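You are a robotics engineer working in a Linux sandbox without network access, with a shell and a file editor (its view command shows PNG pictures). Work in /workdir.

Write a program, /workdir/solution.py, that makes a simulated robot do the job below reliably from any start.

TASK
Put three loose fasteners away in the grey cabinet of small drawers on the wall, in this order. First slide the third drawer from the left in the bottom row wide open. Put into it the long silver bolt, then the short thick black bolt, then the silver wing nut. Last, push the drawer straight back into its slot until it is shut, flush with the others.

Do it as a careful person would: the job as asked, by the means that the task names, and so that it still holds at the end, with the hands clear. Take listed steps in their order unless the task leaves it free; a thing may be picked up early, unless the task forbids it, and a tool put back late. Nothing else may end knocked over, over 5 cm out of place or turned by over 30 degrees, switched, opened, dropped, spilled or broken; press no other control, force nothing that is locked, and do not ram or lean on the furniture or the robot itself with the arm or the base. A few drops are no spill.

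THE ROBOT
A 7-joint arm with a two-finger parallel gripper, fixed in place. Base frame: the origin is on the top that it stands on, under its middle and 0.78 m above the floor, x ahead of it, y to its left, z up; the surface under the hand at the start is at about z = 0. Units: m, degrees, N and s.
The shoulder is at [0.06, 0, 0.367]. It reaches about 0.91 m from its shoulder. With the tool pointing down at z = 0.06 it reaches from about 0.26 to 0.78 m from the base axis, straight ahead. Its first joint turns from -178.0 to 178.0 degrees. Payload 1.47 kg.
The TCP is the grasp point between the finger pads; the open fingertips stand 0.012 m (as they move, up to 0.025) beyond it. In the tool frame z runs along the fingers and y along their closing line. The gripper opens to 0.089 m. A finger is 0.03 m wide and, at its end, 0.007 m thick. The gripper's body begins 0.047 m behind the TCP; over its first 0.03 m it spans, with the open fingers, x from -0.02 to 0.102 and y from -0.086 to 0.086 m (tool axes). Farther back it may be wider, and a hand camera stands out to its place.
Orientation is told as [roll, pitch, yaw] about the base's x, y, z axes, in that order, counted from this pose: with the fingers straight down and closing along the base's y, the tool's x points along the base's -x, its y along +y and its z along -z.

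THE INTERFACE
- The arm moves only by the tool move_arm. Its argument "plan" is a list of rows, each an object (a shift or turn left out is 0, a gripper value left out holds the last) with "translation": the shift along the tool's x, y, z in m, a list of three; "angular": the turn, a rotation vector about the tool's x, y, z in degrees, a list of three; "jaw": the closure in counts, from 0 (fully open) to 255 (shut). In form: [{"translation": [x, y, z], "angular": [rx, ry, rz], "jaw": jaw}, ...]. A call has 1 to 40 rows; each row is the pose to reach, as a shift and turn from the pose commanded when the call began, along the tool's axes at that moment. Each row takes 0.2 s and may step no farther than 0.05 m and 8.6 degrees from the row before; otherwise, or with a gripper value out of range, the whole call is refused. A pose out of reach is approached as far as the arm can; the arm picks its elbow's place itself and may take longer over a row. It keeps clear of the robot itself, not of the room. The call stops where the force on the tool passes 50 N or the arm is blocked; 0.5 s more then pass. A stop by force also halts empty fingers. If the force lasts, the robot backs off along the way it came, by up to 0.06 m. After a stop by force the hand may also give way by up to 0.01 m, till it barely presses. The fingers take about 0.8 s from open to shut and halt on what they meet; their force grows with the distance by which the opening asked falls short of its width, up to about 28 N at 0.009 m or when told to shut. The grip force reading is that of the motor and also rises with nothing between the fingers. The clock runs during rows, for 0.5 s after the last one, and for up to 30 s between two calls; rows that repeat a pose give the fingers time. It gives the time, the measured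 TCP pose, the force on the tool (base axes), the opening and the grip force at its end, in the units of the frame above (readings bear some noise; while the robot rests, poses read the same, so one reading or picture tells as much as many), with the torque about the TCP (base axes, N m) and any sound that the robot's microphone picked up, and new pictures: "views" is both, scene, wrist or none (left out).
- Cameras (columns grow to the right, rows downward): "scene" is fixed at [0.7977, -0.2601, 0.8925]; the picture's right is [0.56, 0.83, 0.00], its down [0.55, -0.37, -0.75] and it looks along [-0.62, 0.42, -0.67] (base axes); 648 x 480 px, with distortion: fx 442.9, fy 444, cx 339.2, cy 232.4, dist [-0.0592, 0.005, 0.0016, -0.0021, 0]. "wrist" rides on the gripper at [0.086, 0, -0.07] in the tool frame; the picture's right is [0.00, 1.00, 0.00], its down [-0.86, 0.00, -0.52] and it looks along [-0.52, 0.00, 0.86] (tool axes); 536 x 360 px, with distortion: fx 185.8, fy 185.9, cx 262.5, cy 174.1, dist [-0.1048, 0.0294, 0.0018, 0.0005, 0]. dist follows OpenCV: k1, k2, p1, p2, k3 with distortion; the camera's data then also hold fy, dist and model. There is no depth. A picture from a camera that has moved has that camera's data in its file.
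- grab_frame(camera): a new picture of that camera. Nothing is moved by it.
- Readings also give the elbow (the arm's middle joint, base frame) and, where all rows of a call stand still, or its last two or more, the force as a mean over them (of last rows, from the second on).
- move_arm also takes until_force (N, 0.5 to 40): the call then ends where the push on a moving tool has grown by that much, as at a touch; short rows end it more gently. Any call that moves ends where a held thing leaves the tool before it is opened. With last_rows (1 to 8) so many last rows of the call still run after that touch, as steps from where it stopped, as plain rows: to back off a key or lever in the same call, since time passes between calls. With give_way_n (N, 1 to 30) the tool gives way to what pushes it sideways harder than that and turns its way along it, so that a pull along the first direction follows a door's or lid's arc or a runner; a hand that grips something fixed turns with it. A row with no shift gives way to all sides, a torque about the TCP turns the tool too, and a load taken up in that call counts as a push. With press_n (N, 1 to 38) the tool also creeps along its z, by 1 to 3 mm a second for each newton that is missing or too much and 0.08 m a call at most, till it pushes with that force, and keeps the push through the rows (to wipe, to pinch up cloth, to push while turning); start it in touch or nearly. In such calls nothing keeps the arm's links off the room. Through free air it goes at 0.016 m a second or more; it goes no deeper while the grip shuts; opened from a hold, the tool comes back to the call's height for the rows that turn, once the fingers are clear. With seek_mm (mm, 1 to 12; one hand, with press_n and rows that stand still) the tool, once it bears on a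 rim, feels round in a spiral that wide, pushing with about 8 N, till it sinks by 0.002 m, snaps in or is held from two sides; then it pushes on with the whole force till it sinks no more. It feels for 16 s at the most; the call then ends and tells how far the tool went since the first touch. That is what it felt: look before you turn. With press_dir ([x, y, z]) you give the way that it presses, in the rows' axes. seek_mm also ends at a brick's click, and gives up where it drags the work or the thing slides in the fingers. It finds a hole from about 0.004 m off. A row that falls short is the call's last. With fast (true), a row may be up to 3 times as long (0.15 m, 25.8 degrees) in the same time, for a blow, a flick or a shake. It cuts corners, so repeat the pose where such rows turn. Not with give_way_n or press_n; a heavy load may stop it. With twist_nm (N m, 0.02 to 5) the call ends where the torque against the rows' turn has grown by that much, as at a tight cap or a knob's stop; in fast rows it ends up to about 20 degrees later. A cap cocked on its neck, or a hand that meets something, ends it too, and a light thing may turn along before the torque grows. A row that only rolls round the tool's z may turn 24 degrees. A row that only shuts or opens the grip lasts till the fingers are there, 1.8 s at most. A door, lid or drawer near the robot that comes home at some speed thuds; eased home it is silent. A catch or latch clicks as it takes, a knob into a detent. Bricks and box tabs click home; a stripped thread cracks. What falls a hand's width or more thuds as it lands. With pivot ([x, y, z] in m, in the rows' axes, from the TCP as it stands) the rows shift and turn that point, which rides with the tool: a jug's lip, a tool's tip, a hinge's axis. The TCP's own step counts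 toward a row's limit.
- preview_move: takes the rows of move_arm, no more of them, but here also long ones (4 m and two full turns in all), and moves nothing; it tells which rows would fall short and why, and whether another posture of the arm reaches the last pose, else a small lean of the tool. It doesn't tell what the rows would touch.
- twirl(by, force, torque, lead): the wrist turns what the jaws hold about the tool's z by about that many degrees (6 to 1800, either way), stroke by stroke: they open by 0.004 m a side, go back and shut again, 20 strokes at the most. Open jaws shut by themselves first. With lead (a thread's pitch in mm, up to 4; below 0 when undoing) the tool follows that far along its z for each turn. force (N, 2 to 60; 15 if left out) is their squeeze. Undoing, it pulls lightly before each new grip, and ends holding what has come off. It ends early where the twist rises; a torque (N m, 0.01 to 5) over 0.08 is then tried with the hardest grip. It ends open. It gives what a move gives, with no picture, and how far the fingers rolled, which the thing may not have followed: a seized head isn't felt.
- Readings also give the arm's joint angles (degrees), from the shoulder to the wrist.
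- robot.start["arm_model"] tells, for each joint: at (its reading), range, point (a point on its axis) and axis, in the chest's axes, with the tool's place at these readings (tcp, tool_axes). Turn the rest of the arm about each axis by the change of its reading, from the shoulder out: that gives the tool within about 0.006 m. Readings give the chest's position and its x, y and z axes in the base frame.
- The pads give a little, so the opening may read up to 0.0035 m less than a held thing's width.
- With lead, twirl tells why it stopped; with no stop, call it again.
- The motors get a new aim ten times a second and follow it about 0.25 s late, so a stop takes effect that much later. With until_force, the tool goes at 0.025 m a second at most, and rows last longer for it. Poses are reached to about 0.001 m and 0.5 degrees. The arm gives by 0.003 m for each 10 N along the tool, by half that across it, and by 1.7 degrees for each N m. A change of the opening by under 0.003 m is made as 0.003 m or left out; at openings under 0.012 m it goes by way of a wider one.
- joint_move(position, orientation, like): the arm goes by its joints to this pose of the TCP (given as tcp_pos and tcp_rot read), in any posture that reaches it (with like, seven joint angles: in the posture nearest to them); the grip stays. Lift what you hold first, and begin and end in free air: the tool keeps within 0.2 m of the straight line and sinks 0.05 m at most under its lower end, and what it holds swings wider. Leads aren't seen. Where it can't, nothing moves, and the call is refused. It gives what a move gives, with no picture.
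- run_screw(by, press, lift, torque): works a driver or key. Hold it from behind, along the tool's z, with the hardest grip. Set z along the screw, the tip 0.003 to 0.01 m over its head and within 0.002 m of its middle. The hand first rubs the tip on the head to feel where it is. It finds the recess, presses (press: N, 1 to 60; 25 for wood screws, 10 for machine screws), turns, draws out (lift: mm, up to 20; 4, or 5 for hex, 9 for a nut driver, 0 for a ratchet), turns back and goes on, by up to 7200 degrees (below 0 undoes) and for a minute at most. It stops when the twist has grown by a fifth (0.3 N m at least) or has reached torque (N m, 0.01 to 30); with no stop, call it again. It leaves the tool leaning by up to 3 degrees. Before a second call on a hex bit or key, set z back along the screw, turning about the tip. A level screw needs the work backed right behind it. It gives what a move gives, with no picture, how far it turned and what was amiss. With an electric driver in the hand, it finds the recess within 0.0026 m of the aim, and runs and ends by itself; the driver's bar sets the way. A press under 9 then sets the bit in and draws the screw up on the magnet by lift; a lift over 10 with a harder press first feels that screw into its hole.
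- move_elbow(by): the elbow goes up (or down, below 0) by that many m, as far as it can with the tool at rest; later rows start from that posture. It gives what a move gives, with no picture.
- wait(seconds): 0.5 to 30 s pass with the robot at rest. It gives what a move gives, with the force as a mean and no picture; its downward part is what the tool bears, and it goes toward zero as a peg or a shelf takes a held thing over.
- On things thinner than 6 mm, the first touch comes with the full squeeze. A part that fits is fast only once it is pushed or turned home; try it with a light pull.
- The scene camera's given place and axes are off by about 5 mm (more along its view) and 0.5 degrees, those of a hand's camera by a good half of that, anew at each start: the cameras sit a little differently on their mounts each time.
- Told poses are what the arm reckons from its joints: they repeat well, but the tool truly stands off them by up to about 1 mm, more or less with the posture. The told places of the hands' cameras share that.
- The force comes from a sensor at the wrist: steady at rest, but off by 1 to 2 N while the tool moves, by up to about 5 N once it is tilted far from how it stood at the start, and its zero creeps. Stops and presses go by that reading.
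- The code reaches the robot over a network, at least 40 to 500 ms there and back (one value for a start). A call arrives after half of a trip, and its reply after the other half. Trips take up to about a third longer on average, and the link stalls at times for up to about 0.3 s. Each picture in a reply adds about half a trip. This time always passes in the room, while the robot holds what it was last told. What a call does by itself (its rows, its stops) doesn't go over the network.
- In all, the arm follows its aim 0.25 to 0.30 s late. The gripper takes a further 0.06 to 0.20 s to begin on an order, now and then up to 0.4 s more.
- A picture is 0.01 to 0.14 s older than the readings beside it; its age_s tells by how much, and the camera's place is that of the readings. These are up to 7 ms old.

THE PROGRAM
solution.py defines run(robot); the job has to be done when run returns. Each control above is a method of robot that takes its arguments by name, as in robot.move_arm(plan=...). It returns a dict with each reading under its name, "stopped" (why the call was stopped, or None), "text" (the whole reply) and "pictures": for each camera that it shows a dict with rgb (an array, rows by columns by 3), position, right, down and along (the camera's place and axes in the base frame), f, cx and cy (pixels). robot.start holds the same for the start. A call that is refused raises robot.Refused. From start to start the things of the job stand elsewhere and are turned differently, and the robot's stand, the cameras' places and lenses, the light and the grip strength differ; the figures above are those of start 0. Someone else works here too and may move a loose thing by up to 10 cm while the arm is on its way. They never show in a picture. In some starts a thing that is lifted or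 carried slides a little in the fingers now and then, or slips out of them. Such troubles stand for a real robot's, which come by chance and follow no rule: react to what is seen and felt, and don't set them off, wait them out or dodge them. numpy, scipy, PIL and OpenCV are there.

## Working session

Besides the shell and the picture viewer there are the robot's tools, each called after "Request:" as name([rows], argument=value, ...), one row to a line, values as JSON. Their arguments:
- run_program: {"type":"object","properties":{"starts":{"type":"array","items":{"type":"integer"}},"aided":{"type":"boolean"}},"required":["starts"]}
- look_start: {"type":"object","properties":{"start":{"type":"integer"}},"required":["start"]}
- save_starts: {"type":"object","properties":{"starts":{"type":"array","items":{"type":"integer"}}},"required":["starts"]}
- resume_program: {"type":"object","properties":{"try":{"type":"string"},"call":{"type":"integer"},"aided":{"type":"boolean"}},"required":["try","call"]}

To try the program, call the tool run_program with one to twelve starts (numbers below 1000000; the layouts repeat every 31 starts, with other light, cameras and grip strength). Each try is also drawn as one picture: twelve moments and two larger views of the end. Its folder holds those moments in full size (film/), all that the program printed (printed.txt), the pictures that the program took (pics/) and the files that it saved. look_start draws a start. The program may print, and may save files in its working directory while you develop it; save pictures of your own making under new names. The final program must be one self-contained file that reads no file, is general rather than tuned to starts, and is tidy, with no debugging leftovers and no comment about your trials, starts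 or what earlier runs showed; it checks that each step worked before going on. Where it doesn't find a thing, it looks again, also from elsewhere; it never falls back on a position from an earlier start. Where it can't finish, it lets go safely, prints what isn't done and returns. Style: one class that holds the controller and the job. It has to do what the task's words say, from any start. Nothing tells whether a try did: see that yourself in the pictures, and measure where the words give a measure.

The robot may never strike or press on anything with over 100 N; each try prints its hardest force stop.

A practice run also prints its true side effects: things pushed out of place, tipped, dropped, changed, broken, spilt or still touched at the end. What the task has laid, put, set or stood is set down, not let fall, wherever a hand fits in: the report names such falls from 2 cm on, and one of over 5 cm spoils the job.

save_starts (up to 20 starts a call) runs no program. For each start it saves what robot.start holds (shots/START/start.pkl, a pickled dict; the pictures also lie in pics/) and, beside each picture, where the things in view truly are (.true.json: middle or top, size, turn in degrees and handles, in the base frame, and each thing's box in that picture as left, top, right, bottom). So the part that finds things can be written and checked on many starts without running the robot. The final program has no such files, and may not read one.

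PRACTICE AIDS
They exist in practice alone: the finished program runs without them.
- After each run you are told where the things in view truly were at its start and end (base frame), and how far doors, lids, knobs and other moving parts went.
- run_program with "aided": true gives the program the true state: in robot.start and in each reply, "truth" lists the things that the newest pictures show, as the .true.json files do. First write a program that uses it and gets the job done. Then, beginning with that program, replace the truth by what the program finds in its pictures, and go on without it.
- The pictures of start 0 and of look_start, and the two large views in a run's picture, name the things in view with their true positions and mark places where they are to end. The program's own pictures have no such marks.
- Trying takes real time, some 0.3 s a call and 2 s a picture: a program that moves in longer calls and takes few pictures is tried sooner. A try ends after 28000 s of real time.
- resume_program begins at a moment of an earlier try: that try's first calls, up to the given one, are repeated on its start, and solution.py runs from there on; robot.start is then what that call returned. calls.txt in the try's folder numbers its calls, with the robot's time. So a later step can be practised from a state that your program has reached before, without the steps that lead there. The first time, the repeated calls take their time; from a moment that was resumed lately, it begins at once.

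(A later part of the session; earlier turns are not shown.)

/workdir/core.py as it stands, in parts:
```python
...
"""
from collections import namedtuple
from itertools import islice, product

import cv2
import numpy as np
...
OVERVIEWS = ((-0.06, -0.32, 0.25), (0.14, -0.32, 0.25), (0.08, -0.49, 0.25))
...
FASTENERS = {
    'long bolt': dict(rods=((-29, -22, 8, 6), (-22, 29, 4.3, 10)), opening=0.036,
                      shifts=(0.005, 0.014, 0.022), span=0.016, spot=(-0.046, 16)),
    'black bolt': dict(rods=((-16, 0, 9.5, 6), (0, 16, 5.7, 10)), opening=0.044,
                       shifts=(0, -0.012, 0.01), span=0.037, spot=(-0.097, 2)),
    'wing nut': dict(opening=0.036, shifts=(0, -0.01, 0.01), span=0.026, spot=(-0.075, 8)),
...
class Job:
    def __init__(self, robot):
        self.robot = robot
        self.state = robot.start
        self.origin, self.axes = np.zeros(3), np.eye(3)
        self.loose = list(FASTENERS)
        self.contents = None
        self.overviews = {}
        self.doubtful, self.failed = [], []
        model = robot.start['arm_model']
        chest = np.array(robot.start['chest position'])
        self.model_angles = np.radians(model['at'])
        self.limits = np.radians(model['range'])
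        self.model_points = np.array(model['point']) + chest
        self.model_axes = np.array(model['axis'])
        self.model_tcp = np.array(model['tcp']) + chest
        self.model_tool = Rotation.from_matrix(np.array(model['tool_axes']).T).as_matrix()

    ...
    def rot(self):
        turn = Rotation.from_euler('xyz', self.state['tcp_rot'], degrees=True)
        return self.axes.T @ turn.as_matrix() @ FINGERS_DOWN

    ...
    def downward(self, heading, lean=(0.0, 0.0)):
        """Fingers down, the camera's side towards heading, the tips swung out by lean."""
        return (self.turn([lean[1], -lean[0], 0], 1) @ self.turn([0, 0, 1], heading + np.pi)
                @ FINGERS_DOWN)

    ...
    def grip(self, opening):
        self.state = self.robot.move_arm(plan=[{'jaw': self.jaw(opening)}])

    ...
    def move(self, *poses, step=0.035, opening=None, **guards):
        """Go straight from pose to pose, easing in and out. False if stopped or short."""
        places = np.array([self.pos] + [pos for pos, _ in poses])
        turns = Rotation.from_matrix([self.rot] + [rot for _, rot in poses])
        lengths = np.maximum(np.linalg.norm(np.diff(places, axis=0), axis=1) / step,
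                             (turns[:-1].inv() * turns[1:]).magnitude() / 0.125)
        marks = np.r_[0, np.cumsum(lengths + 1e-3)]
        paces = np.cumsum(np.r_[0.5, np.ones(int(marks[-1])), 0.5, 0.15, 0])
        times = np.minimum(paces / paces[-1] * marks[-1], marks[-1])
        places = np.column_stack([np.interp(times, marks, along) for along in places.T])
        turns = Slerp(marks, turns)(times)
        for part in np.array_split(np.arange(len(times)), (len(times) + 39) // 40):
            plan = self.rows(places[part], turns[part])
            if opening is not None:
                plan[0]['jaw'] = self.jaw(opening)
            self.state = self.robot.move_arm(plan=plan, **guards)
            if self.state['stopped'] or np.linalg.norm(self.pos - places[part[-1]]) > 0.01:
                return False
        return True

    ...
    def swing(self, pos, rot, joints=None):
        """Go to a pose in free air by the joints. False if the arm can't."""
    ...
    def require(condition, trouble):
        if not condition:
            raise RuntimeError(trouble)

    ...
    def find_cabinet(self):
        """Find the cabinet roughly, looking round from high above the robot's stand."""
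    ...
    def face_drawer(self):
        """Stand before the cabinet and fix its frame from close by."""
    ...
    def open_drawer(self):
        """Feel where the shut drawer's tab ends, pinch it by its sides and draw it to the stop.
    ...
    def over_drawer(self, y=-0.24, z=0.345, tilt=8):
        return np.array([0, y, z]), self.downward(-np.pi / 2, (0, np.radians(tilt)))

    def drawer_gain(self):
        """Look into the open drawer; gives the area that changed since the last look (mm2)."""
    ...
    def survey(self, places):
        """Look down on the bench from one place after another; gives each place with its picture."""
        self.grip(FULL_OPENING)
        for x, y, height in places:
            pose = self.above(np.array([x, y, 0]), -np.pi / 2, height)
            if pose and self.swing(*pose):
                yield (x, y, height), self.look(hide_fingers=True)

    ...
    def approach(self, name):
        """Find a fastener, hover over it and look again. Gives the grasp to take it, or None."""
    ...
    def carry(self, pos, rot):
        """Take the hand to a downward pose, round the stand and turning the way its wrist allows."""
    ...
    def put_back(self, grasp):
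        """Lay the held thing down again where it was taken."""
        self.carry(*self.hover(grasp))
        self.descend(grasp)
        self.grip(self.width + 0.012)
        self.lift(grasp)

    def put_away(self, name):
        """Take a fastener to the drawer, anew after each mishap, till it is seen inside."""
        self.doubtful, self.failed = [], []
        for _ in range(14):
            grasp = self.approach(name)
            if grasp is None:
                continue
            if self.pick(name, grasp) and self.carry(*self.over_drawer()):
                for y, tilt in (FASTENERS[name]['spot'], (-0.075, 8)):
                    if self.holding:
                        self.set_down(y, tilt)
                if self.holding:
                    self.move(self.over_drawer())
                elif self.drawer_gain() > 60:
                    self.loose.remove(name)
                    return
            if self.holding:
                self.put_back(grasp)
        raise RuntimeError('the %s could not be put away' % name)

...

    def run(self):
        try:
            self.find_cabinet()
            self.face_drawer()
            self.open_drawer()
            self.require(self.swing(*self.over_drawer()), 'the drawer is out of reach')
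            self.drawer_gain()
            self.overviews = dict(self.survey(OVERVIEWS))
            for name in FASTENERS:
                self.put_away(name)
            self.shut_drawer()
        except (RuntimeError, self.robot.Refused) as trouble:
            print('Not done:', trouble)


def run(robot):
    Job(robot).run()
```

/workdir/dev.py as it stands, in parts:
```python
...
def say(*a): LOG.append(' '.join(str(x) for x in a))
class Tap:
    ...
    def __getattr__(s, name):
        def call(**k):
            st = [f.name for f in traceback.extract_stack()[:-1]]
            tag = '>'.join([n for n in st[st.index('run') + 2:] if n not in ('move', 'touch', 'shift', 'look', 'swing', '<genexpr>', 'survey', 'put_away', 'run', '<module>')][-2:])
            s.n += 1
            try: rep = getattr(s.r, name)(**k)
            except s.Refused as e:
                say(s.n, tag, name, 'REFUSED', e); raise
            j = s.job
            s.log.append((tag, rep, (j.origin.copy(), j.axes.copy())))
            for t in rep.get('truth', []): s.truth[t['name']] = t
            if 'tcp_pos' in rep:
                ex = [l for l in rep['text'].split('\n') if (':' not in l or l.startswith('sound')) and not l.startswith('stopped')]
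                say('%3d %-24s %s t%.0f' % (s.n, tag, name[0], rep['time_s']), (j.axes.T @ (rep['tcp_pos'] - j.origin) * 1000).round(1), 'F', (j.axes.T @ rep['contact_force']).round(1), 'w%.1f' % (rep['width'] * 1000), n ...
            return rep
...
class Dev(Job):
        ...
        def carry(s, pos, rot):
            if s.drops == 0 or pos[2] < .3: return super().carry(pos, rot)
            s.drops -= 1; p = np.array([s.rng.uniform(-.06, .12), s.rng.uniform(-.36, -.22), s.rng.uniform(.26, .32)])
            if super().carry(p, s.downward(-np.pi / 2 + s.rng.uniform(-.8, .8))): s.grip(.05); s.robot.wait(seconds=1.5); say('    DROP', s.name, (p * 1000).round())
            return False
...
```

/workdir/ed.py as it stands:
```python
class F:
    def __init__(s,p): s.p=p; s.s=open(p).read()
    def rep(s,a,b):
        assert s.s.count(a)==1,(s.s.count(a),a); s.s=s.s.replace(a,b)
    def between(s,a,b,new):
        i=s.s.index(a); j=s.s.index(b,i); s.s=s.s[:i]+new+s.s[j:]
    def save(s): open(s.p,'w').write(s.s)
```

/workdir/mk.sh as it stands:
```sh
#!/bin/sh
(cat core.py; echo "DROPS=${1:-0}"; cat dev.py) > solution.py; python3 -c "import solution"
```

Request:
run_program(starts=[25,18,24,30,16,17,19,23], aided=true)

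```text
start 25: the program ran to its end; ended at 239 s after 112 calls; force stops 0; side effects: none; picture: runs/014_start25/film.png
truly, at the start (base frame, m): bottom third small parts cabinet drawer middle [0.615, 0.165, 0.249], slid to 0.0 (shut 0.0, open 0.125); bolt middle [0.218, -0.246, 0.009], turned 140.0 degrees; bottom third small parts cabinet drawer inside top [0.616, 0.166, 0.232], turned -45.0 degrees; black bolt middle [0.172, -0.163, 0.008], turned -144.0 degrees; wing nut middle [0.324, -0.437, 0.01], turned -46.0 degrees
truly, at the end (base frame, m): bottom third small parts cabinet drawer middle [0.615, 0.165, 0.249], slid to 0.0 (shut 0.0, open 0.125); bottom third small parts cabinet drawer inside top [0.616, 0.166, 0.232], turned -45.0 degrees; black bolt middle [0.602, 0.143, 0.24], turned -130.0 degrees; second third small parts cabinet drawer middle [0.615, 0.165, 0.395], slid to 0.0 (shut 0.0, open 0.125); third third small parts cabinet drawer middle [0.615, 0.165, 0.322], slid to 0.0 (shut 0.0, open 0.125); bath lid middle [0.638, -0.012, 0.196], turned -45.0 degrees; second right small parts cabinet drawer middle [0.683, 0.096, 0.395], slid to 0.0 (shut 0.0, open 0.125); second second small parts cabinet drawer middle [0.546, 0.233, 0.395], slid to 0.0 (shut 0.0, open 0.125); third right small parts cabinet drawer middle [0.683, 0.096, 0.322], slid to 0.0 (shut 0.0, open 0.125); third second small parts cabinet drawer middle [0.546, 0.233, 0.322], slid to 0.0 (shut 0.0, open 0.125); top third small parts cabinet drawer middle [0.615, 0.165, 0.468], slid to 0.0 (shut 0.0, open 0.125); top right small parts cabinet drawer middle [0.683, 0.096, 0.468], slid to 0.0 (shut 0.0, open 0.125); top second small parts cabinet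 drawer middle [0.546, 0.233, 0.468], slid to 0.0 (shut 0.0, open 0.125); bottom right small parts cabinet drawer middle [0.683, 0.096, 0.249], slid to 0.0 (shut 0.0, open 0.125); bottom second small parts cabinet drawer middle [0.546, 0.233, 0.249], slid to 0.0 (shut 0.0, open 0.125); second left small parts cabinet drawer middle [0.477, 0.302, 0.395], slid to 0.0 (shut 0.0, open 0.125)
truly, parts that move: bottom third small parts cabinet drawer slides from 0 (shut) to 125 (open) mm: 0 at the start, 0 to 124.8 on the way, 0 at the end; top second small parts cabinet drawer slides from 0 (shut) to 125 (open) mm: 0 at the start, 0 to 0 on the way, 0 at the end; top third small parts cabinet drawer slides from 0 (shut) to 125 (open) mm: 0 at the start, 0 to 0 on the way, 0 at the end; top left small parts cabinet drawer slides from 0 (shut) to 125 (open) mm: 0 at the start, 0 to 0 on the way, 0 at the end; top right small parts cabinet drawer slides from 0 (shut) to 125 (open) mm: 0 at the start, 0 to 0 on the way, 0 at the end; second second small parts cabinet drawer slides from 0 (shut) to 125 (open) mm: 0 at the start, 0 to 0 on the way, 0 at the end; second third small parts cabinet drawer slides from 0 (shut) to 125 (open) mm: 0 at the start, 0 to 0 on the way, 0 at the end; second left small parts cabinet drawer slides from 0 (shut) to 125 (open) mm: 0 at the start, 0 to 0 on the way, 0 at the end

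start 18: the program ran to its end; ended at 210 s after 98 calls; force stops 0; side effects: none; picture: runs/014_start18/film.png
truly, at the start (base frame, m): bottom third small parts cabinet drawer middle [0.615, 0.165, 0.249], slid to 0.0 (shut 0.0, open 0.125); bolt middle [0.021, -0.197, 0.009], turned 148.0 degrees; black bolt middle [0.266, -0.418, 0.008], turned 8.0 degrees; wing nut middle [0.328, -0.418, 0.01], turned 118.0 degrees; top left small parts cabinet drawer middle [0.477, 0.302, 0.468], slid to 0.0 (shut 0.0, open 0.125); drill lever middle [0.199, 0.205, 0.263], turned to -0.0 degrees (shut 0.0, open 72.0); top second small parts cabinet drawer middle [0.546, 0.233, 0.468], slid to 0.0 (shut 0.0, open 0.125); second left small parts cabinet drawer middle [0.477, 0.302, 0.395], slid to 0.0 (shut 0.0, open 0.125); second second small parts cabinet drawer middle [0.546, 0.233, 0.395], slid to 0.0 (shut 0.0, open 0.125); third left small parts cabinet drawer middle [0.477, 0.302, 0.322], slid to 0.0 (shut 0.0, open 0.125); top third small parts cabinet drawer middle [0.615, 0.165, 0.468], slid to 0.0 (shut 0.0, open 0.125); third second small parts cabinet drawer middle [0.546, 0.233, 0.322], slid to 0.0 (shut 0.0, open 0.125); second third small parts cabinet drawer middle [0.615, 0.165, 0.395], slid to 0.0 (shut 0.0, open 0.125); drill switch middle [0.169, 0.24, 0.192], turned to 0.0 degrees (shut 0.0, open 24.0); bottom left small parts cabinet drawer middle [0.477, 0.302, 0.249], slid to 0.0 (shut 0.0, open 0.125); third third small parts cabinet drawer middle [0.615, 0.165, 0.322], slid to 0.0 (shut 0.0, open 0.125)
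truly, at the end (base frame, m): bottom third small parts cabinet drawer middle [0.615, 0.165, 0.249], slid to 0.0 (shut 0.0, open 0.125); black bolt middle [0.593, 0.142, 0.24], turned 45.0 degrees; second third small parts cabinet drawer middle [0.615, 0.165, 0.395], slid to 0.0 (shut 0.0, open 0.125); third third small parts cabinet drawer middle [0.615, 0.165, 0.322], slid to 0.0 (shut 0.0, open 0.125); bath lid middle [0.638, -0.012, 0.196], turned -45.0 degrees; second second small parts cabinet drawer middle [0.546, 0.233, 0.395], slid to 0.0 (shut 0.0, open 0.125); second right small parts cabinet drawer middle [0.683, 0.096, 0.395], slid to 0.0 (shut 0.0, open 0.125); third second small parts cabinet drawer middle [0.546, 0.233, 0.322], slid to 0.0 (shut 0.0, open 0.125); third right small parts cabinet drawer middle [0.683, 0.096, 0.322], slid to 0.0 (shut 0.0, open 0.125); top third small parts cabinet drawer middle [0.615, 0.165, 0.468], slid to 0.0 (shut 0.0, open 0.125); top second small parts cabinet drawer middle [0.546, 0.233, 0.468], slid to 0.0 (shut 0.0, open 0.125); top right small parts cabinet drawer middle [0.683, 0.096, 0.468], slid to 0.0 (shut 0.0, open 0.125); bottom second small parts cabinet drawer middle [0.546, 0.233, 0.249], slid to 0.0 (shut 0.0, open 0.125); bottom right small parts cabinet drawer middle [0.683, 0.096, 0.249], slid to 0.0 (shut 0.0, open 0.125); second left small parts cabinet drawer middle [0.477, 0.302, 0.395], slid to 0.0 (shut 0.0, open 0.125); third left small parts cabinet drawer middle [0.477, 0.302, 0.322], slid to 0.0 (shut 0.0, open 0.125)
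truly, parts that move: bottom third small parts cabinet drawer slides from 0 (shut) to 125 (open) mm: 0 at the start, 0 to 124.8 on the way, 0 at the end; top left small parts cabinet drawer slides from 0 (shut) to 125 (open) mm: 0 at the start, 0 to 0 on the way, 0 at the end; drill lever turns from 0 (shut) to 72 (open) degrees: -0 at the start, -0 to -0 on the way, -0 at the end; top second small parts cabinet drawer slides from 0 (shut) to 125 (open) mm: 0 at the start, 0 to 0 on the way, 0 at the end; second left small parts cabinet drawer slides from 0 (shut) to 125 (open) mm: 0 at the start, 0 to 0 on the way, 0 at the end; second second small parts cabinet drawer slides from 0 (shut) to 125 (open) mm: 0 at the start, 0 to 0 on the way, 0 at the end; third left small parts cabinet drawer slides from 0 (shut) to 125 (open) mm: 0 at the start, 0 to 0 on the way, 0 at the end; top third small parts cabinet drawer slides from 0 (shut) to 125 (open) mm: 0 at the start, 0 to 0 on the way, 0 at the end

start 24: the program ran to its end; ended at 226 s after 99 calls; force stops 0; side effects: none; picture: runs/014_start24/film.png
truly, at the start (base frame, m): bottom third small parts cabinet drawer middle [0.601, -0.369, 0.249], slid to 0.0 (shut 0.0, open 0.125); bolt middle [0.033, -0.204, 0.009], turned 59.0 degrees; black bolt middle [0.064, -0.315, 0.008], turned -4.0 degrees; wing nut middle [0.014, -0.443, 0.01], turned -35.0 degrees
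truly, at the end (base frame, m): bottom third small parts cabinet drawer middle [0.601, -0.369, 0.249], slid to 0.0 (shut 0.0, open 0.125); black bolt middle [0.567, -0.369, 0.24], turned 0.0 degrees; wing nut middle [0.589, -0.368, 0.251], turned 0.0 degrees; second third small parts cabinet drawer middle [0.601, -0.369, 0.395], slid to 0.0 (shut 0.0, open 0.125); third third small parts cabinet drawer middle [0.601, -0.369, 0.322], slid to 0.0 (shut 0.0, open 0.125); bath lid middle [0.492, -0.51, 0.196], turned -90.0 degrees; second second small parts cabinet drawer middle [0.601, -0.272, 0.395], slid to 0.0 (shut 0.0, open 0.125); second right small parts cabinet drawer middle [0.601, -0.466, 0.395], slid to 0.0 (shut 0.0, open 0.125); third second small parts cabinet drawer middle [0.601, -0.272, 0.322], slid to 0.0 (shut 0.0, open 0.125); third right small parts cabinet drawer middle [0.601, -0.466, 0.322], slid to 0.0 (shut 0.0, open 0.125); top third small parts cabinet drawer middle [0.601, -0.369, 0.468], slid to 0.0 (shut 0.0, open 0.125); top second small parts cabinet drawer middle [0.601, -0.272, 0.468], slid to 0.0 (shut 0.0, open 0.125); top right small parts cabinet drawer middle [0.601, -0.466, 0.468], slid to 0.0 (shut 0.0, open 0.125); bottom second small parts cabinet drawer middle [0.601, -0.272, 0.249], slid to 0.0 (shut 0.0, open 0.125); bottom right small parts cabinet drawer middle [0.601, -0.466, 0.249], slid to 0.0 (shut 0.0, open 0.125); second left small parts cabinet drawer middle [0.601, -0.175, 0.395], slid to 0.0 (shut 0.0, open 0.125)
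truly, parts that move: bottom third small parts cabinet drawer slides from 0 (shut) to 125 (open) mm: 0 at the start, 0 to 124.8 on the way, 0 at the end; top second small parts cabinet drawer slides from 0 (shut) to 125 (open) mm: 0 at the start, 0 to 0 on the way, 0 at the end; top third small parts cabinet drawer slides from 0 (shut) to 125 (open) mm: 0 at the start, 0 to 0 on the way, 0 at the end; top left small parts cabinet drawer slides from 0 (shut) to 125 (open) mm: 0 at the start, 0 to 0 on the way, 0 at the end; second second small parts cabinet drawer slides from 0 (shut) to 125 (open) mm: 0 at the start, 0 to 0 on the way, 0 at the end; second third small parts cabinet drawer slides from 0 (shut) to 125 (open) mm: 0 at the start, 0 to 0 on the way, 0 at the end; second left small parts cabinet drawer slides from 0 (shut) to 125 (open) mm: 0 at the start, 0 to 0 on the way, 0 at the end; top right small parts cabinet drawer slides from 0 (shut) to 125 (open) mm: 0 at the start, 0 to 0 on the way, 0 at the end

start 30: the program ran to its end; ended at 218 s after 98 calls; force stops 0; side effects: none; picture: runs/014_start30/film.png
truly, at the start (base frame, m): bottom third small parts cabinet drawer middle [0.468, 0.551, 0.249], slid to 0.0 (shut 0.0, open 0.125); bolt middle [0.288, -0.058, 0.009], turned 111.0 degrees; black bolt middle [0.801, -0.042, 0.008], turned 5.0 degrees; wing nut middle [0.65, -0.044, 0.01], turned 117.0 degrees
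truly, at the end (base frame, m): bottom third small parts cabinet drawer middle [0.468, 0.551, 0.249], slid to 0.0 (shut 0.0, open 0.125); bottom third small parts cabinet drawer inside top [0.468, 0.552, 0.232], turned 0.0 degrees; black bolt middle [0.468, 0.528, 0.24], turned -91.0 degrees; second third small parts cabinet drawer middle [0.468, 0.551, 0.395], slid to 0.0 (shut 0.0, open 0.125); third third small parts cabinet drawer middle [0.468, 0.551, 0.322], slid to 0.0 (shut 0.0, open 0.125); bath lid middle [0.61, 0.442, 0.196], turned 0.0 degrees; second second small parts cabinet drawer middle [0.371, 0.551, 0.395], slid to 0.0 (shut 0.0, open 0.125); third second small parts cabinet drawer middle [0.371, 0.551, 0.322], slid to 0.0 (shut 0.0, open 0.125); second right small parts cabinet drawer middle [0.566, 0.551, 0.395], slid to 0.0 (shut 0.0, open 0.125); third right small parts cabinet drawer middle [0.566, 0.551, 0.322], slid to 0.0 (shut 0.0, open 0.125); top third small parts cabinet drawer middle [0.468, 0.551, 0.468], slid to 0.0 (shut 0.0, open 0.125); top second small parts cabinet drawer middle [0.371, 0.551, 0.468], slid to 0.0 (shut 0.0, open 0.125); top right small parts cabinet drawer middle [0.566, 0.551, 0.468], slid to 0.0 (shut 0.0, open 0.125); bottom second small parts cabinet drawer middle [0.371, 0.551, 0.249], slid to 0.0 (shut 0.0, open 0.125); bottom right small parts cabinet drawer middle [0.566, 0.551, 0.249], slid to 0.0 (shut 0.0, open 0.125); second left small parts cabinet drawer middle [0.274, 0.551, 0.395], slid to 0.0 (shut 0.0, open 0.125)
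truly, parts that move: bottom third small parts cabinet drawer slides from 0 (shut) to 125 (open) mm: 0 at the start, 0 to 124.8 on the way, 0 at the end; top second small parts cabinet drawer slides from 0 (shut) to 125 (open) mm: 0 at the start, 0 to 0 on the way, 0 at the end; top left small parts cabinet drawer slides from 0 (shut) to 125 (open) mm: 0 at the start, 0 to 0 on the way, 0 at the end; top third small parts cabinet drawer slides from 0 (shut) to 125 (open) mm: 0 at the start, 0 to 0 on the way, 0 at the end; second second small parts cabinet drawer slides from 0 (shut) to 125 (open) mm: 0 at the start, 0 to 0 on the way, 0 at the end; second left small parts cabinet drawer slides from 0 (shut) to 125 (open) mm: 0 at the start, 0 to 0 on the way, 0 at the end; second third small parts cabinet drawer slides from 0 (shut) to 125 (open) mm: 0 at the start, 0 to 0 on the way, 0 at the end; top right small parts cabinet drawer slides from 0 (shut) to 125 (open) mm: 0 at the start, 0 to 0 on the way, 0 at the end

start 16: the program ran to its end; ended at 211 s after 99 calls; force stops 0; side effects: none; picture: runs/014_start16/film.png
truly, at the start (base frame, m): bottom third small parts cabinet drawer middle [0.756, 0.094, 0.249], slid to 0.0 (shut 0.0, open 0.125); bolt middle [0.381, -0.476, 0.009], turned -101.0 degrees; bottom third small parts cabinet drawer inside top [0.757, 0.095, 0.232], turned -45.0 degrees; black bolt middle [0.235, -0.336, 0.008], turned 112.0 degrees; wing nut middle [0.431, -0.234, 0.01], turned -12.0 degrees; drill lever middle [0.34, 0.135, 0.263], turned to -0.0 degrees (shut 0.0, open 72.0)
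truly, at the end (base frame, m): bottom third small parts cabinet drawer middle [0.756, 0.094, 0.249], slid to 0.0 (shut 0.0, open 0.125); bottom third small parts cabinet drawer inside top [0.757, 0.095, 0.232], turned -45.0 degrees; black bolt middle [0.723, 0.06, 0.24], turned 46.0 degrees; wing nut middle [0.748, 0.086, 0.241], turned 46.0 degrees; second third small parts cabinet drawer middle [0.756, 0.094, 0.395], slid to 0.0 (shut 0.0, open 0.125); third third small parts cabinet drawer middle [0.756, 0.094, 0.322], slid to 0.0 (shut 0.0, open 0.125); bath lid middle [0.779, -0.083, 0.196], turned -45.0 degrees; second second small parts cabinet drawer middle [0.688, 0.162, 0.395], slid to 0.0 (shut 0.0, open 0.125); second right small parts cabinet drawer middle [0.825, 0.025, 0.395], slid to 0.0 (shut 0.0, open 0.125); third second small parts cabinet drawer middle [0.688, 0.162, 0.322], slid to 0.0 (shut 0.0, open 0.125); third right small parts cabinet drawer middle [0.825, 0.025, 0.322], slid to 0.0 (shut 0.0, open 0.125); top third small parts cabinet drawer middle [0.756, 0.094, 0.468], slid to 0.0 (shut 0.0, open 0.125); top second small parts cabinet drawer middle [0.688, 0.162, 0.468], slid to 0.0 (shut 0.0, open 0.125); top right small parts cabinet drawer middle [0.825, 0.025, 0.468], slid to 0.0 (shut 0.0, open 0.125); bottom second small parts cabinet drawer middle [0.688, 0.162, 0.249], slid to 0.0 (shut 0.0, open 0.125); bottom right small parts cabinet drawer middle [0.825, 0.025, 0.249], slid to 0.0 (shut 0.0, open 0.125)
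truly, parts that move: bottom third small parts cabinet drawer slides from 0 (shut) to 125 (open) mm: 0 at the start, 0 to 124.8 on the way, 0 at the end; drill lever turns from 0 (shut) to 72 (open) degrees: -0 at the start, -0 to -0 on the way, -0 at the end; top second small parts cabinet drawer slides from 0 (shut) to 125 (open) mm: 0 at the start, 0 to 0 on the way, 0 at the end; top left small parts cabinet drawer slides from 0 (shut) to 125 (open) mm: 0 at the start, 0 to 0 on the way, 0 at the end; top third small parts cabinet drawer slides from 0 (shut) to 125 (open) mm: 0 at the start, 0 to 0 on the way, 0 at the end; second second small parts cabinet drawer slides from 0 (shut) to 125 (open) mm: 0 at the start, 0 to 0 on the way, 0 at the end; second left small parts cabinet drawer slides from 0 (shut) to 125 (open) mm: 0 at the start, 0 to 0 on the way, 0 at the end; second third small parts cabinet drawer slides from 0 (shut) to 125 (open) mm: 0 at the start, 0 to 0 on the way, 0 at the end

start 17: the program ran to its end; ended at 224 s after 109 calls; force stops 0; side effects: none; picture: runs/014_start17/film.png
truly, at the start (base frame, m): bottom third small parts cabinet drawer middle [0.418, 0.601, 0.249], slid to 0.0 (shut 0.0, open 0.125); bolt middle [0.35, -0.063, 0.009], turned -5.0 degrees; bottom third small parts cabinet drawer inside top [0.418, 0.602, 0.232], turned 0.0 degrees; black bolt middle [0.656, -0.072, 0.008], turned -28.0 degrees; wing nut middle [0.638, 0.11, 0.01], turned 3.0 degrees; drill lever middle [0.095, 0.336, 0.263], turned to -0.0 degrees (shut 0.0, open 72.0)
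truly, at the end (base frame, m): bottom third small parts cabinet drawer middle [0.418, 0.601, 0.249], slid to 0.0 (shut 0.0, open 0.125); bottom third small parts cabinet drawer inside top [0.418, 0.602, 0.232], turned 0.0 degrees; black bolt middle [0.421, 0.569, 0.24], turned -87.0 degrees; third third small parts cabinet drawer middle [0.418, 0.601, 0.322], slid to 0.0 (shut 0.0, open 0.125); second third small parts cabinet drawer middle [0.418, 0.601, 0.395], slid to 0.0 (shut 0.0, open 0.125); bath lid middle [0.56, 0.492, 0.196], turned 0.0 degrees; third second small parts cabinet drawer middle [0.321, 0.601, 0.322], slid to 0.0 (shut 0.0, open 0.125); second second small parts cabinet drawer middle [0.321, 0.601, 0.395], slid to 0.0 (shut 0.0, open 0.125); third right small parts cabinet drawer middle [0.515, 0.601, 0.322], slid to 0.0 (shut 0.0, open 0.125); second right small parts cabinet drawer middle [0.515, 0.601, 0.395], slid to 0.0 (shut 0.0, open 0.125); top third small parts cabinet drawer middle [0.418, 0.601, 0.468], slid to 0.0 (shut 0.0, open 0.125); bottom second small parts cabinet drawer middle [0.321, 0.601, 0.249], slid to 0.0 (shut 0.0, open 0.125); top second small parts cabinet drawer middle [0.321, 0.601, 0.468], slid to 0.0 (shut 0.0, open 0.125); bottom right small parts cabinet drawer middle [0.515, 0.601, 0.249], slid to 0.0 (shut 0.0, open 0.125); top right small parts cabinet drawer middle [0.515, 0.601, 0.468], slid to 0.0 (shut 0.0, open 0.125); third left small parts cabinet drawer middle [0.224, 0.601, 0.322], slid to 0.0 (shut 0.0, open 0.125)
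truly, parts that move: bottom third small parts cabinet drawer slides from 0 (shut) to 125 (open) mm: 0 at the start, 0 to 124.8 on the way, 0 at the end; drill lever turns from 0 (shut) to 72 (open) degrees: -0 at the start, -0 to -0 on the way, -0 at the end; top second small parts cabinet drawer slides from 0 (shut) to 125 (open) mm: 0 at the start, 0 to 0 on the way, 0 at the end; top left small parts cabinet drawer slides from 0 (shut) to 125 (open) mm: 0 at the start, 0 to 0 on the way, 0 at the end; top third small parts cabinet drawer slides from 0 (shut) to 125 (open) mm: 0 at the start, 0 to 0 on the way, 0 at the end; second second small parts cabinet drawer slides from 0 (shut) to 125 (open) mm: 0 at the start, 0 to 0 on the way, 0 at the end; second left small parts cabinet drawer slides from 0 (shut) to 125 (open) mm: 0 at the start, 0 to 0 on the way, 0 at the end; second third small parts cabinet drawer slides from 0 (shut) to 125 (open) mm: 0 at the start, 0 to 0 on the way, 0 at the end

start 19: the program ran to its end; ended at 206 s after 95 calls; force stops 0; side effects: none; picture: runs/014_start19/film.png
truly, at the start (base frame, m): bottom third small parts cabinet drawer middle [0.685, 0.094, 0.249], slid to 0.0 (shut 0.0, open 0.125); bolt middle [0.347, -0.504, 0.009], turned 58.0 degrees; black bolt middle [0.278, -0.294, 0.008], turned -19.0 degrees; wing nut middle [0.361, -0.415, 0.01], turned 125.0 degrees; top second small parts cabinet drawer middle [0.617, 0.162, 0.468], slid to 0.0 (shut 0.0, open 0.125); top left small parts cabinet drawer middle [0.548, 0.231, 0.468], slid to 0.0 (shut 0.0, open 0.125); second second small parts cabinet drawer middle [0.617, 0.162, 0.395], slid to 0.0 (shut 0.0, open 0.125); top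 third small parts cabinet drawer middle [0.685, 0.094, 0.468], slid to 0.0 (shut 0.0, open 0.125); second left small parts cabinet drawer middle [0.548, 0.231, 0.395], slid to 0.0 (shut 0.0, open 0.125); second third small parts cabinet drawer middle [0.685, 0.094, 0.395], slid to 0.0 (shut 0.0, open 0.125); third second small parts cabinet drawer middle [0.617, 0.162, 0.322], slid to 0.0 (shut 0.0, open 0.125); third left small parts cabinet drawer middle [0.548, 0.231, 0.322], slid to 0.0 (shut 0.0, open 0.125); top right small parts cabinet drawer middle [0.754, 0.025, 0.468], slid to 0.0 (shut 0.0, open 0.125); third third small parts cabinet drawer middle [0.685, 0.094, 0.322], slid to 0.0 (shut 0.0, open 0.125); second right small parts cabinet drawer middle [0.754, 0.025, 0.395], slid to 0.0 (shut 0.0, open 0.125); drill lever middle [0.269, 0.135, 0.263], turned to -0.0 degrees (shut 0.0, open 72.0)
truly, at the end (base frame, m): bottom third small parts cabinet drawer middle [0.685, 0.094, 0.249], slid to 0.0 (shut 0.0, open 0.125); bolt middle [0.701, 0.106, 0.24], turned 47.0 degrees; black bolt middle [0.659, 0.066, 0.24], turned 44.0 degrees; wing nut middle [0.653, 0.096, 0.237], turned 80.0 degrees; second third small parts cabinet drawer middle [0.685, 0.094, 0.395], slid to 0.0 (shut 0.0, open 0.125); third third small parts cabinet drawer middle [0.685, 0.094, 0.322], slid to 0.0 (shut 0.0, open 0.125); bath lid middle [0.709, -0.083, 0.196], turned -45.0 degrees; second second small parts cabinet drawer middle [0.617, 0.162, 0.395], slid to 0.0 (shut 0.0, open 0.125); third second small parts cabinet drawer middle [0.617, 0.162, 0.322], slid to 0.0 (shut 0.0, open 0.125); second right small parts cabinet drawer middle [0.754, 0.025, 0.395], slid to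 0.0 (shut 0.0, open 0.125); third right small parts cabinet drawer middle [0.754, 0.025, 0.322], slid to 0.0 (shut 0.0, open 0.125); top third small parts cabinet drawer middle [0.685, 0.094, 0.468], slid to 0.0 (shut 0.0, open 0.125); top second small parts cabinet drawer middle [0.617, 0.162, 0.468], slid to 0.0 (shut 0.0, open 0.125); top right small parts cabinet drawer middle [0.754, 0.025, 0.468], slid to 0.0 (shut 0.0, open 0.125); bottom second small parts cabinet drawer middle [0.617, 0.162, 0.249], slid to 0.0 (shut 0.0, open 0.125); bottom right small parts cabinet drawer middle [0.754, 0.025, 0.249], slid to 0.0 (shut 0.0, open 0.125)
truly, parts that move: bottom third small parts cabinet drawer slides from 0 (shut) to 125 (open) mm: 0 at the start, 0 to 124.7 on the way, 0 at the end; top second small parts cabinet drawer slides from 0 (shut) to 125 (open) mm: 0 at the start, 0 to 0 on the way, 0 at the end; top left small parts cabinet drawer slides from 0 (shut) to 125 (open) mm: 0 at the start, 0 to 0 on the way, 0 at the end; second second small parts cabinet drawer slides from 0 (shut) to 125 (open) mm: 0 at the start, 0 to 0 on the way, 0 at the end; top third small parts cabinet drawer slides from 0 (shut) to 125 (open) mm: 0 at the start, 0 to 0 on the way, 0 at the end; second left small parts cabinet drawer slides from 0 (shut) to 125 (open) mm: 0 at the start, 0 to 0 on the way, 0 at the end; second third small parts cabinet drawer slides from 0 (shut) to 125 (open) mm: 0 at the start, 0 to 0 on the way, 0 at the end; third second small parts cabinet drawer slides from 0 (shut) to 125 (open) mm: 0 at the start, 0 to 0 on the way, 0 at the end

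start 23: the program ran to its end; ended at 245 s after 124 calls; force stops 0; side effects: none; picture: runs/014_start23/film.png
truly, at the start (base frame, m): bottom third small parts cabinet drawer middle [0.468, 0.601, 0.249], slid to 0.0 (shut 0.0, open 0.125); bolt middle [0.503, -0.003, 0.009], turned 84.0 degrees; bottom third small parts cabinet drawer inside top [0.468, 0.602, 0.232], turned 0.0 degrees; black bolt middle [0.363, 0.011, 0.008], turned -144.0 degrees; wing nut middle [0.579, -0.082, 0.01], turned 133.0 degrees
truly, at the end (base frame, m): bottom third small parts cabinet drawer middle [0.468, 0.601, 0.249], slid to 0.0 (shut 0.0, open 0.125); bottom third small parts cabinet drawer inside top [0.468, 0.602, 0.232], turned 0.0 degrees; black bolt middle [0.466, 0.57, 0.24], turned -90.0 degrees; second third small parts cabinet drawer middle [0.468, 0.601, 0.395], slid to 0.0 (shut 0.0, open 0.125); third third small parts cabinet drawer middle [0.468, 0.601, 0.322], slid to 0.0 (shut 0.0, open 0.125); bath lid middle [0.61, 0.492, 0.196], turned 0.0 degrees; second right small parts cabinet drawer middle [0.566, 0.601, 0.395], slid to 0.0 (shut 0.0, open 0.125); second second small parts cabinet drawer middle [0.371, 0.601, 0.395], slid to 0.0 (shut 0.0, open 0.125); third right small parts cabinet drawer middle [0.566, 0.601, 0.322], slid to 0.0 (shut 0.0, open 0.125); third second small parts cabinet drawer middle [0.371, 0.601, 0.322], slid to 0.0 (shut 0.0, open 0.125); top third small parts cabinet drawer middle [0.468, 0.601, 0.468], slid to 0.0 (shut 0.0, open 0.125); top right small parts cabinet drawer middle [0.566, 0.601, 0.468], slid to 0.0 (shut 0.0, open 0.125); top second small parts cabinet drawer middle [0.371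, 0.601, 0.468], slid to 0.0 (shut 0.0, open 0.125); bottom right small parts cabinet drawer middle [0.566, 0.601, 0.249], slid to 0.0 (shut 0.0, open 0.125); bottom second small parts cabinet drawer middle [0.371, 0.601, 0.249], slid to 0.0 (shut 0.0, open 0.125); second left small parts cabinet drawer middle [0.274, 0.601, 0.395], slid to 0.0 (shut 0.0, open 0.125)
truly, parts that move: bottom third small parts cabinet drawer slides from 0 (shut) to 125 (open) mm: 0 at the start, 0 to 124.8 on the way, 0 at the end; top second small parts cabinet drawer slides from 0 (shut) to 125 (open) mm: 0 at the start, 0 to 0 on the way, 0 at the end; top left small parts cabinet drawer slides from 0 (shut) to 125 (open) mm: 0 at the start, 0 to 0 on the way, 0 at the end; top third small parts cabinet drawer slides from 0 (shut) to 125 (open) mm: 0 at the start, 0 to 0 on the way, 0 at the end; second second small parts cabinet drawer slides from 0 (shut) to 125 (open) mm: 0 at the start, 0 to 0 on the way, 0 at the end; second left small parts cabinet drawer slides from 0 (shut) to 125 (open) mm: 0 at the start, 0 to 0 on the way, 0 at the end; second third small parts cabinet drawer slides from 0 (shut) to 125 (open) mm: 0 at the start, 0 to 0 on the way, 0 at the end; top right small parts cabinet drawer slides from 0 (shut) to 125 (open) mm: 0 at the start, 0 to 0 on the way, 0 at the end
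```

```bash
cd /workdir && python3 rep.py 014; cat runs/014_*/printed.txt
```

```text
== 014_start16 grid 0.46 0.39 0.41 0.38 gain 441 433 558 frame ['[-1.2  1.6] yaw 0.11'] calls 79
   wing nut  [   0. -398.] 117 side 1.9 along 4.1 dh 84 4 [w 0.85 [0 -398]]
    [('bolt', [-1, -31, 240], -91, 0), ('black', [0, -105, 240], 91, 0), ('wing ', [0, -74, 244], 91, 4)]
== 014_start17 grid 0.54 0.52 0.51 0.37 gain 435 441 470 frame ['[0.5 2.2] yaw 0.10'] calls 86
 41 carry                    m t80 [ -30.1 -388.6  263.4] F   g18 stopped in row 9: the held thing left the tool 
    [('bolt', [-2, -39, 240], -93, 0), ('black', [2, -112, 240], -87, 0), ('wing ', [1, -78, 245], -92, 1)]
== 014_start18 grid 0.25 0.31 0.23 0.41 gain 304 614 630 frame ['[-0.4  1.7] yaw 0.07'] calls 76
    REACH False tilt 4 clear 0.010
    REACH False tilt 4 clear 0.010
    REACH True tilt 8 clear 0.014
   black bolt  [ 162. -592.] 219 side 3.1 along 1.1 dh 166 13 [b 0.84 [162 -592] w 0.48 [164 -601]]
    [('bolt', [0, -38, 240], 88, 0), ('black', [1, -91, 240], 90, 9), ('wing ', [0, -75, 254], 90, 30)]
== 014_start19 grid 0.57 0.40 0.52 0.41 gain 376 656 336 frame ['[0.1 2. ] yaw 0.27'] calls 75
    [('bolt', [2, -45, 240], 91, 0), ('black', [1, -96, 240], 89, 9), ('wing ', [-3, -82, 249], 19, 80)]
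== 014_start23 grid 0.41 0.47 0.45 0.37 gain 398 839 463 frame ['[-0.   1.4] yaw 0.15'] calls 98
 43 pick>lift                m t84 [  36.6 -531.1  119. ] F   g17 stopped in row 5: the held thing left the tool 
   empty grasp  96 
    [('bolt', [0, -41, 240], 91, 0), ('black', [-1, -91, 240], -90, 0), ('wing ', [0, -72, 258], 90, 30)]
== 014_start24 grid 0.30 0.41 0.30 0.36 gain 324 636 542 frame ['[-1.2  2.4] yaw 0.10'] calls 79
   long bolt  [-180. -497.] 147 side 15.3 along -2.8 dh -2 6 [l 0.81 [-180 -497] w 0.7 [-176 -499]]
    REACH True tilt 4 clear 0.010
    [('bolt', [2, -44, 240], 89, 0), ('black', [1, -97, 240], 90, 0), ('wing ', [0, -79, 255], 90, 38)]
== 014_start25 grid 0.42 0.28 0.53 0.39 gain 366 592 337 frame ['[0.6 0.3] yaw -0.07'] calls 89
   empty grasp  42 
    REACH True tilt 4 clear 0.010
    [('bolt', [-1, -47, 240], 90, 0), ('black', [4, -110, 240], -90, 0), ('wing ', [14, -64, 243], 169, 24)]
== 014_start30 grid 0.46 0.38 0.45 0.27 0.46 gain 311 699 314 frame ['[0.4 1.6] yaw -0.15'] calls 77
    REACH True tilt 12 clear 0.583
    [('bolt', [0, -41, 240], 89, 0), ('black', [0, -87, 240], -90, 0), ('wing ', [0, -65, 258], 90, 4)]
```

View /workdir/runs/014_start23/film.png

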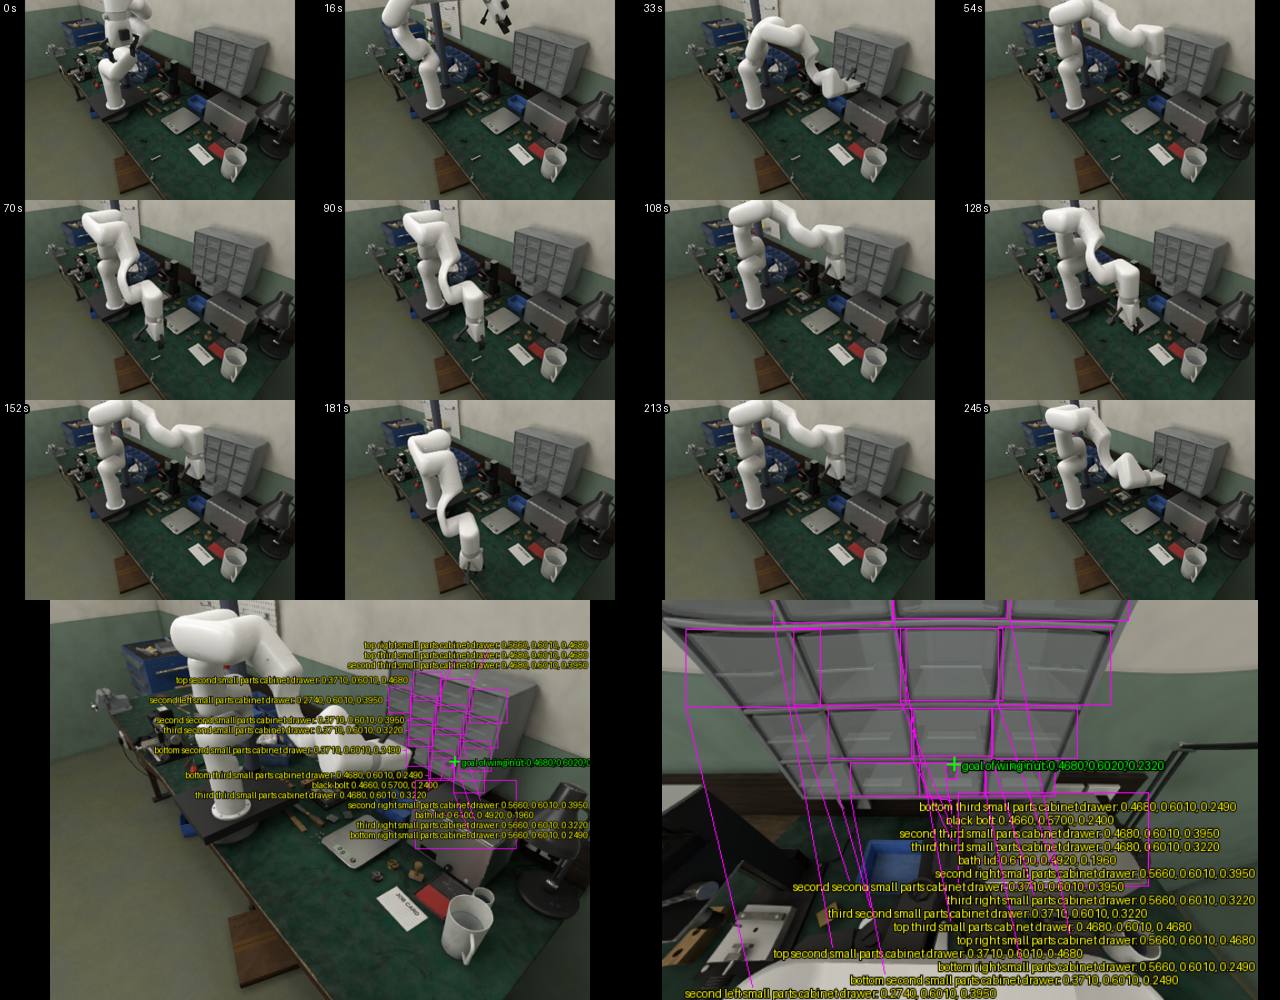

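```bash
cd /workdir && cat > edit2.py <<'EOF'
from ed import F
f=F('core.py')
f.rep("from collections import namedtuple\nfrom itertools", "from collections import namedtuple\nfrom contextlib import suppress\nfrom functools import partial\nfrom itertools")
f.rep("shifts=(0.005, 0.014, 0.022)", "shifts=(0.005, -0.004, 0.014, 0.022)")
f.rep("        self.contents = None\n", "        self.contents = self.grasp = None\n")
f.rep("""            grasp = self.approach(name)
            if grasp is None:
                continue
""", """            grasp = self.grasp = self.approach(name)
            if grasp is None:
                continue
""")
f.between("    def run(self):", "def run(robot):", '''    def prepare(self):
        """Find and open the drawer, and note how it and the bench look before anything is moved."""
        self.find_cabinet()
        self.face_drawer()
        self.open_drawer()
        self.require(self.swing(*self.over_drawer()), 'the drawer is out of reach')
        self.drawer_gain()
        self.overviews = dict(self.survey(OVERVIEWS))

    def let_go(self):
        """Lay down or release what the hand still holds, and draw the hand back."""
        if self.holding and self.grasp:
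            self.put_back(self.grasp)
        elif self.holding:
            self.grip(self.width + 0.02)
        self.move((self.pos - 0.04 * self.rot[:, 2], self.rot))

    def run(self):
        steps = [('open the drawer', self.prepare),
                 *(('put away the ' + name, partial(self.put_away, name)) for name in FASTENERS),
                 ('shut the drawer', self.shut_drawer)]
        for done, (_, step) in enumerate(steps):
            try:
                step()
            except (RuntimeError, self.robot.Refused) as trouble:
                print('Stopped: %s. Not done: %s.' % (trouble, ', '.join(label for label, _ in steps[done:])))
                with suppress(self.robot.Refused):
                    self.let_go()
                return


''')
f.save()
f=F('dev.py')
f.between("            s.drops -= 1; p =", "            return False\n", """            s.drops -= 1; a = s.rng.uniform(.05, 1.2); p = s.pos + min(a, 1) * (pos - s.pos) + [0, max(0, a - 1) * .4, 0]
            if super().carry(p, s.downward(-np.pi / 2 + s.rng.uniform(-.8, .8))): s.grip(.05); s.robot.wait(seconds=1.5); say('    DROP', s.name, (p * 1000).round())
""")
f.rep("'run', '<module>')", "'run', 'prepare', '<module>')")
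f.save()
EOF
python3 edit2.py && ./mk.sh "(1,2,2)"
```

```text
(no output)
```

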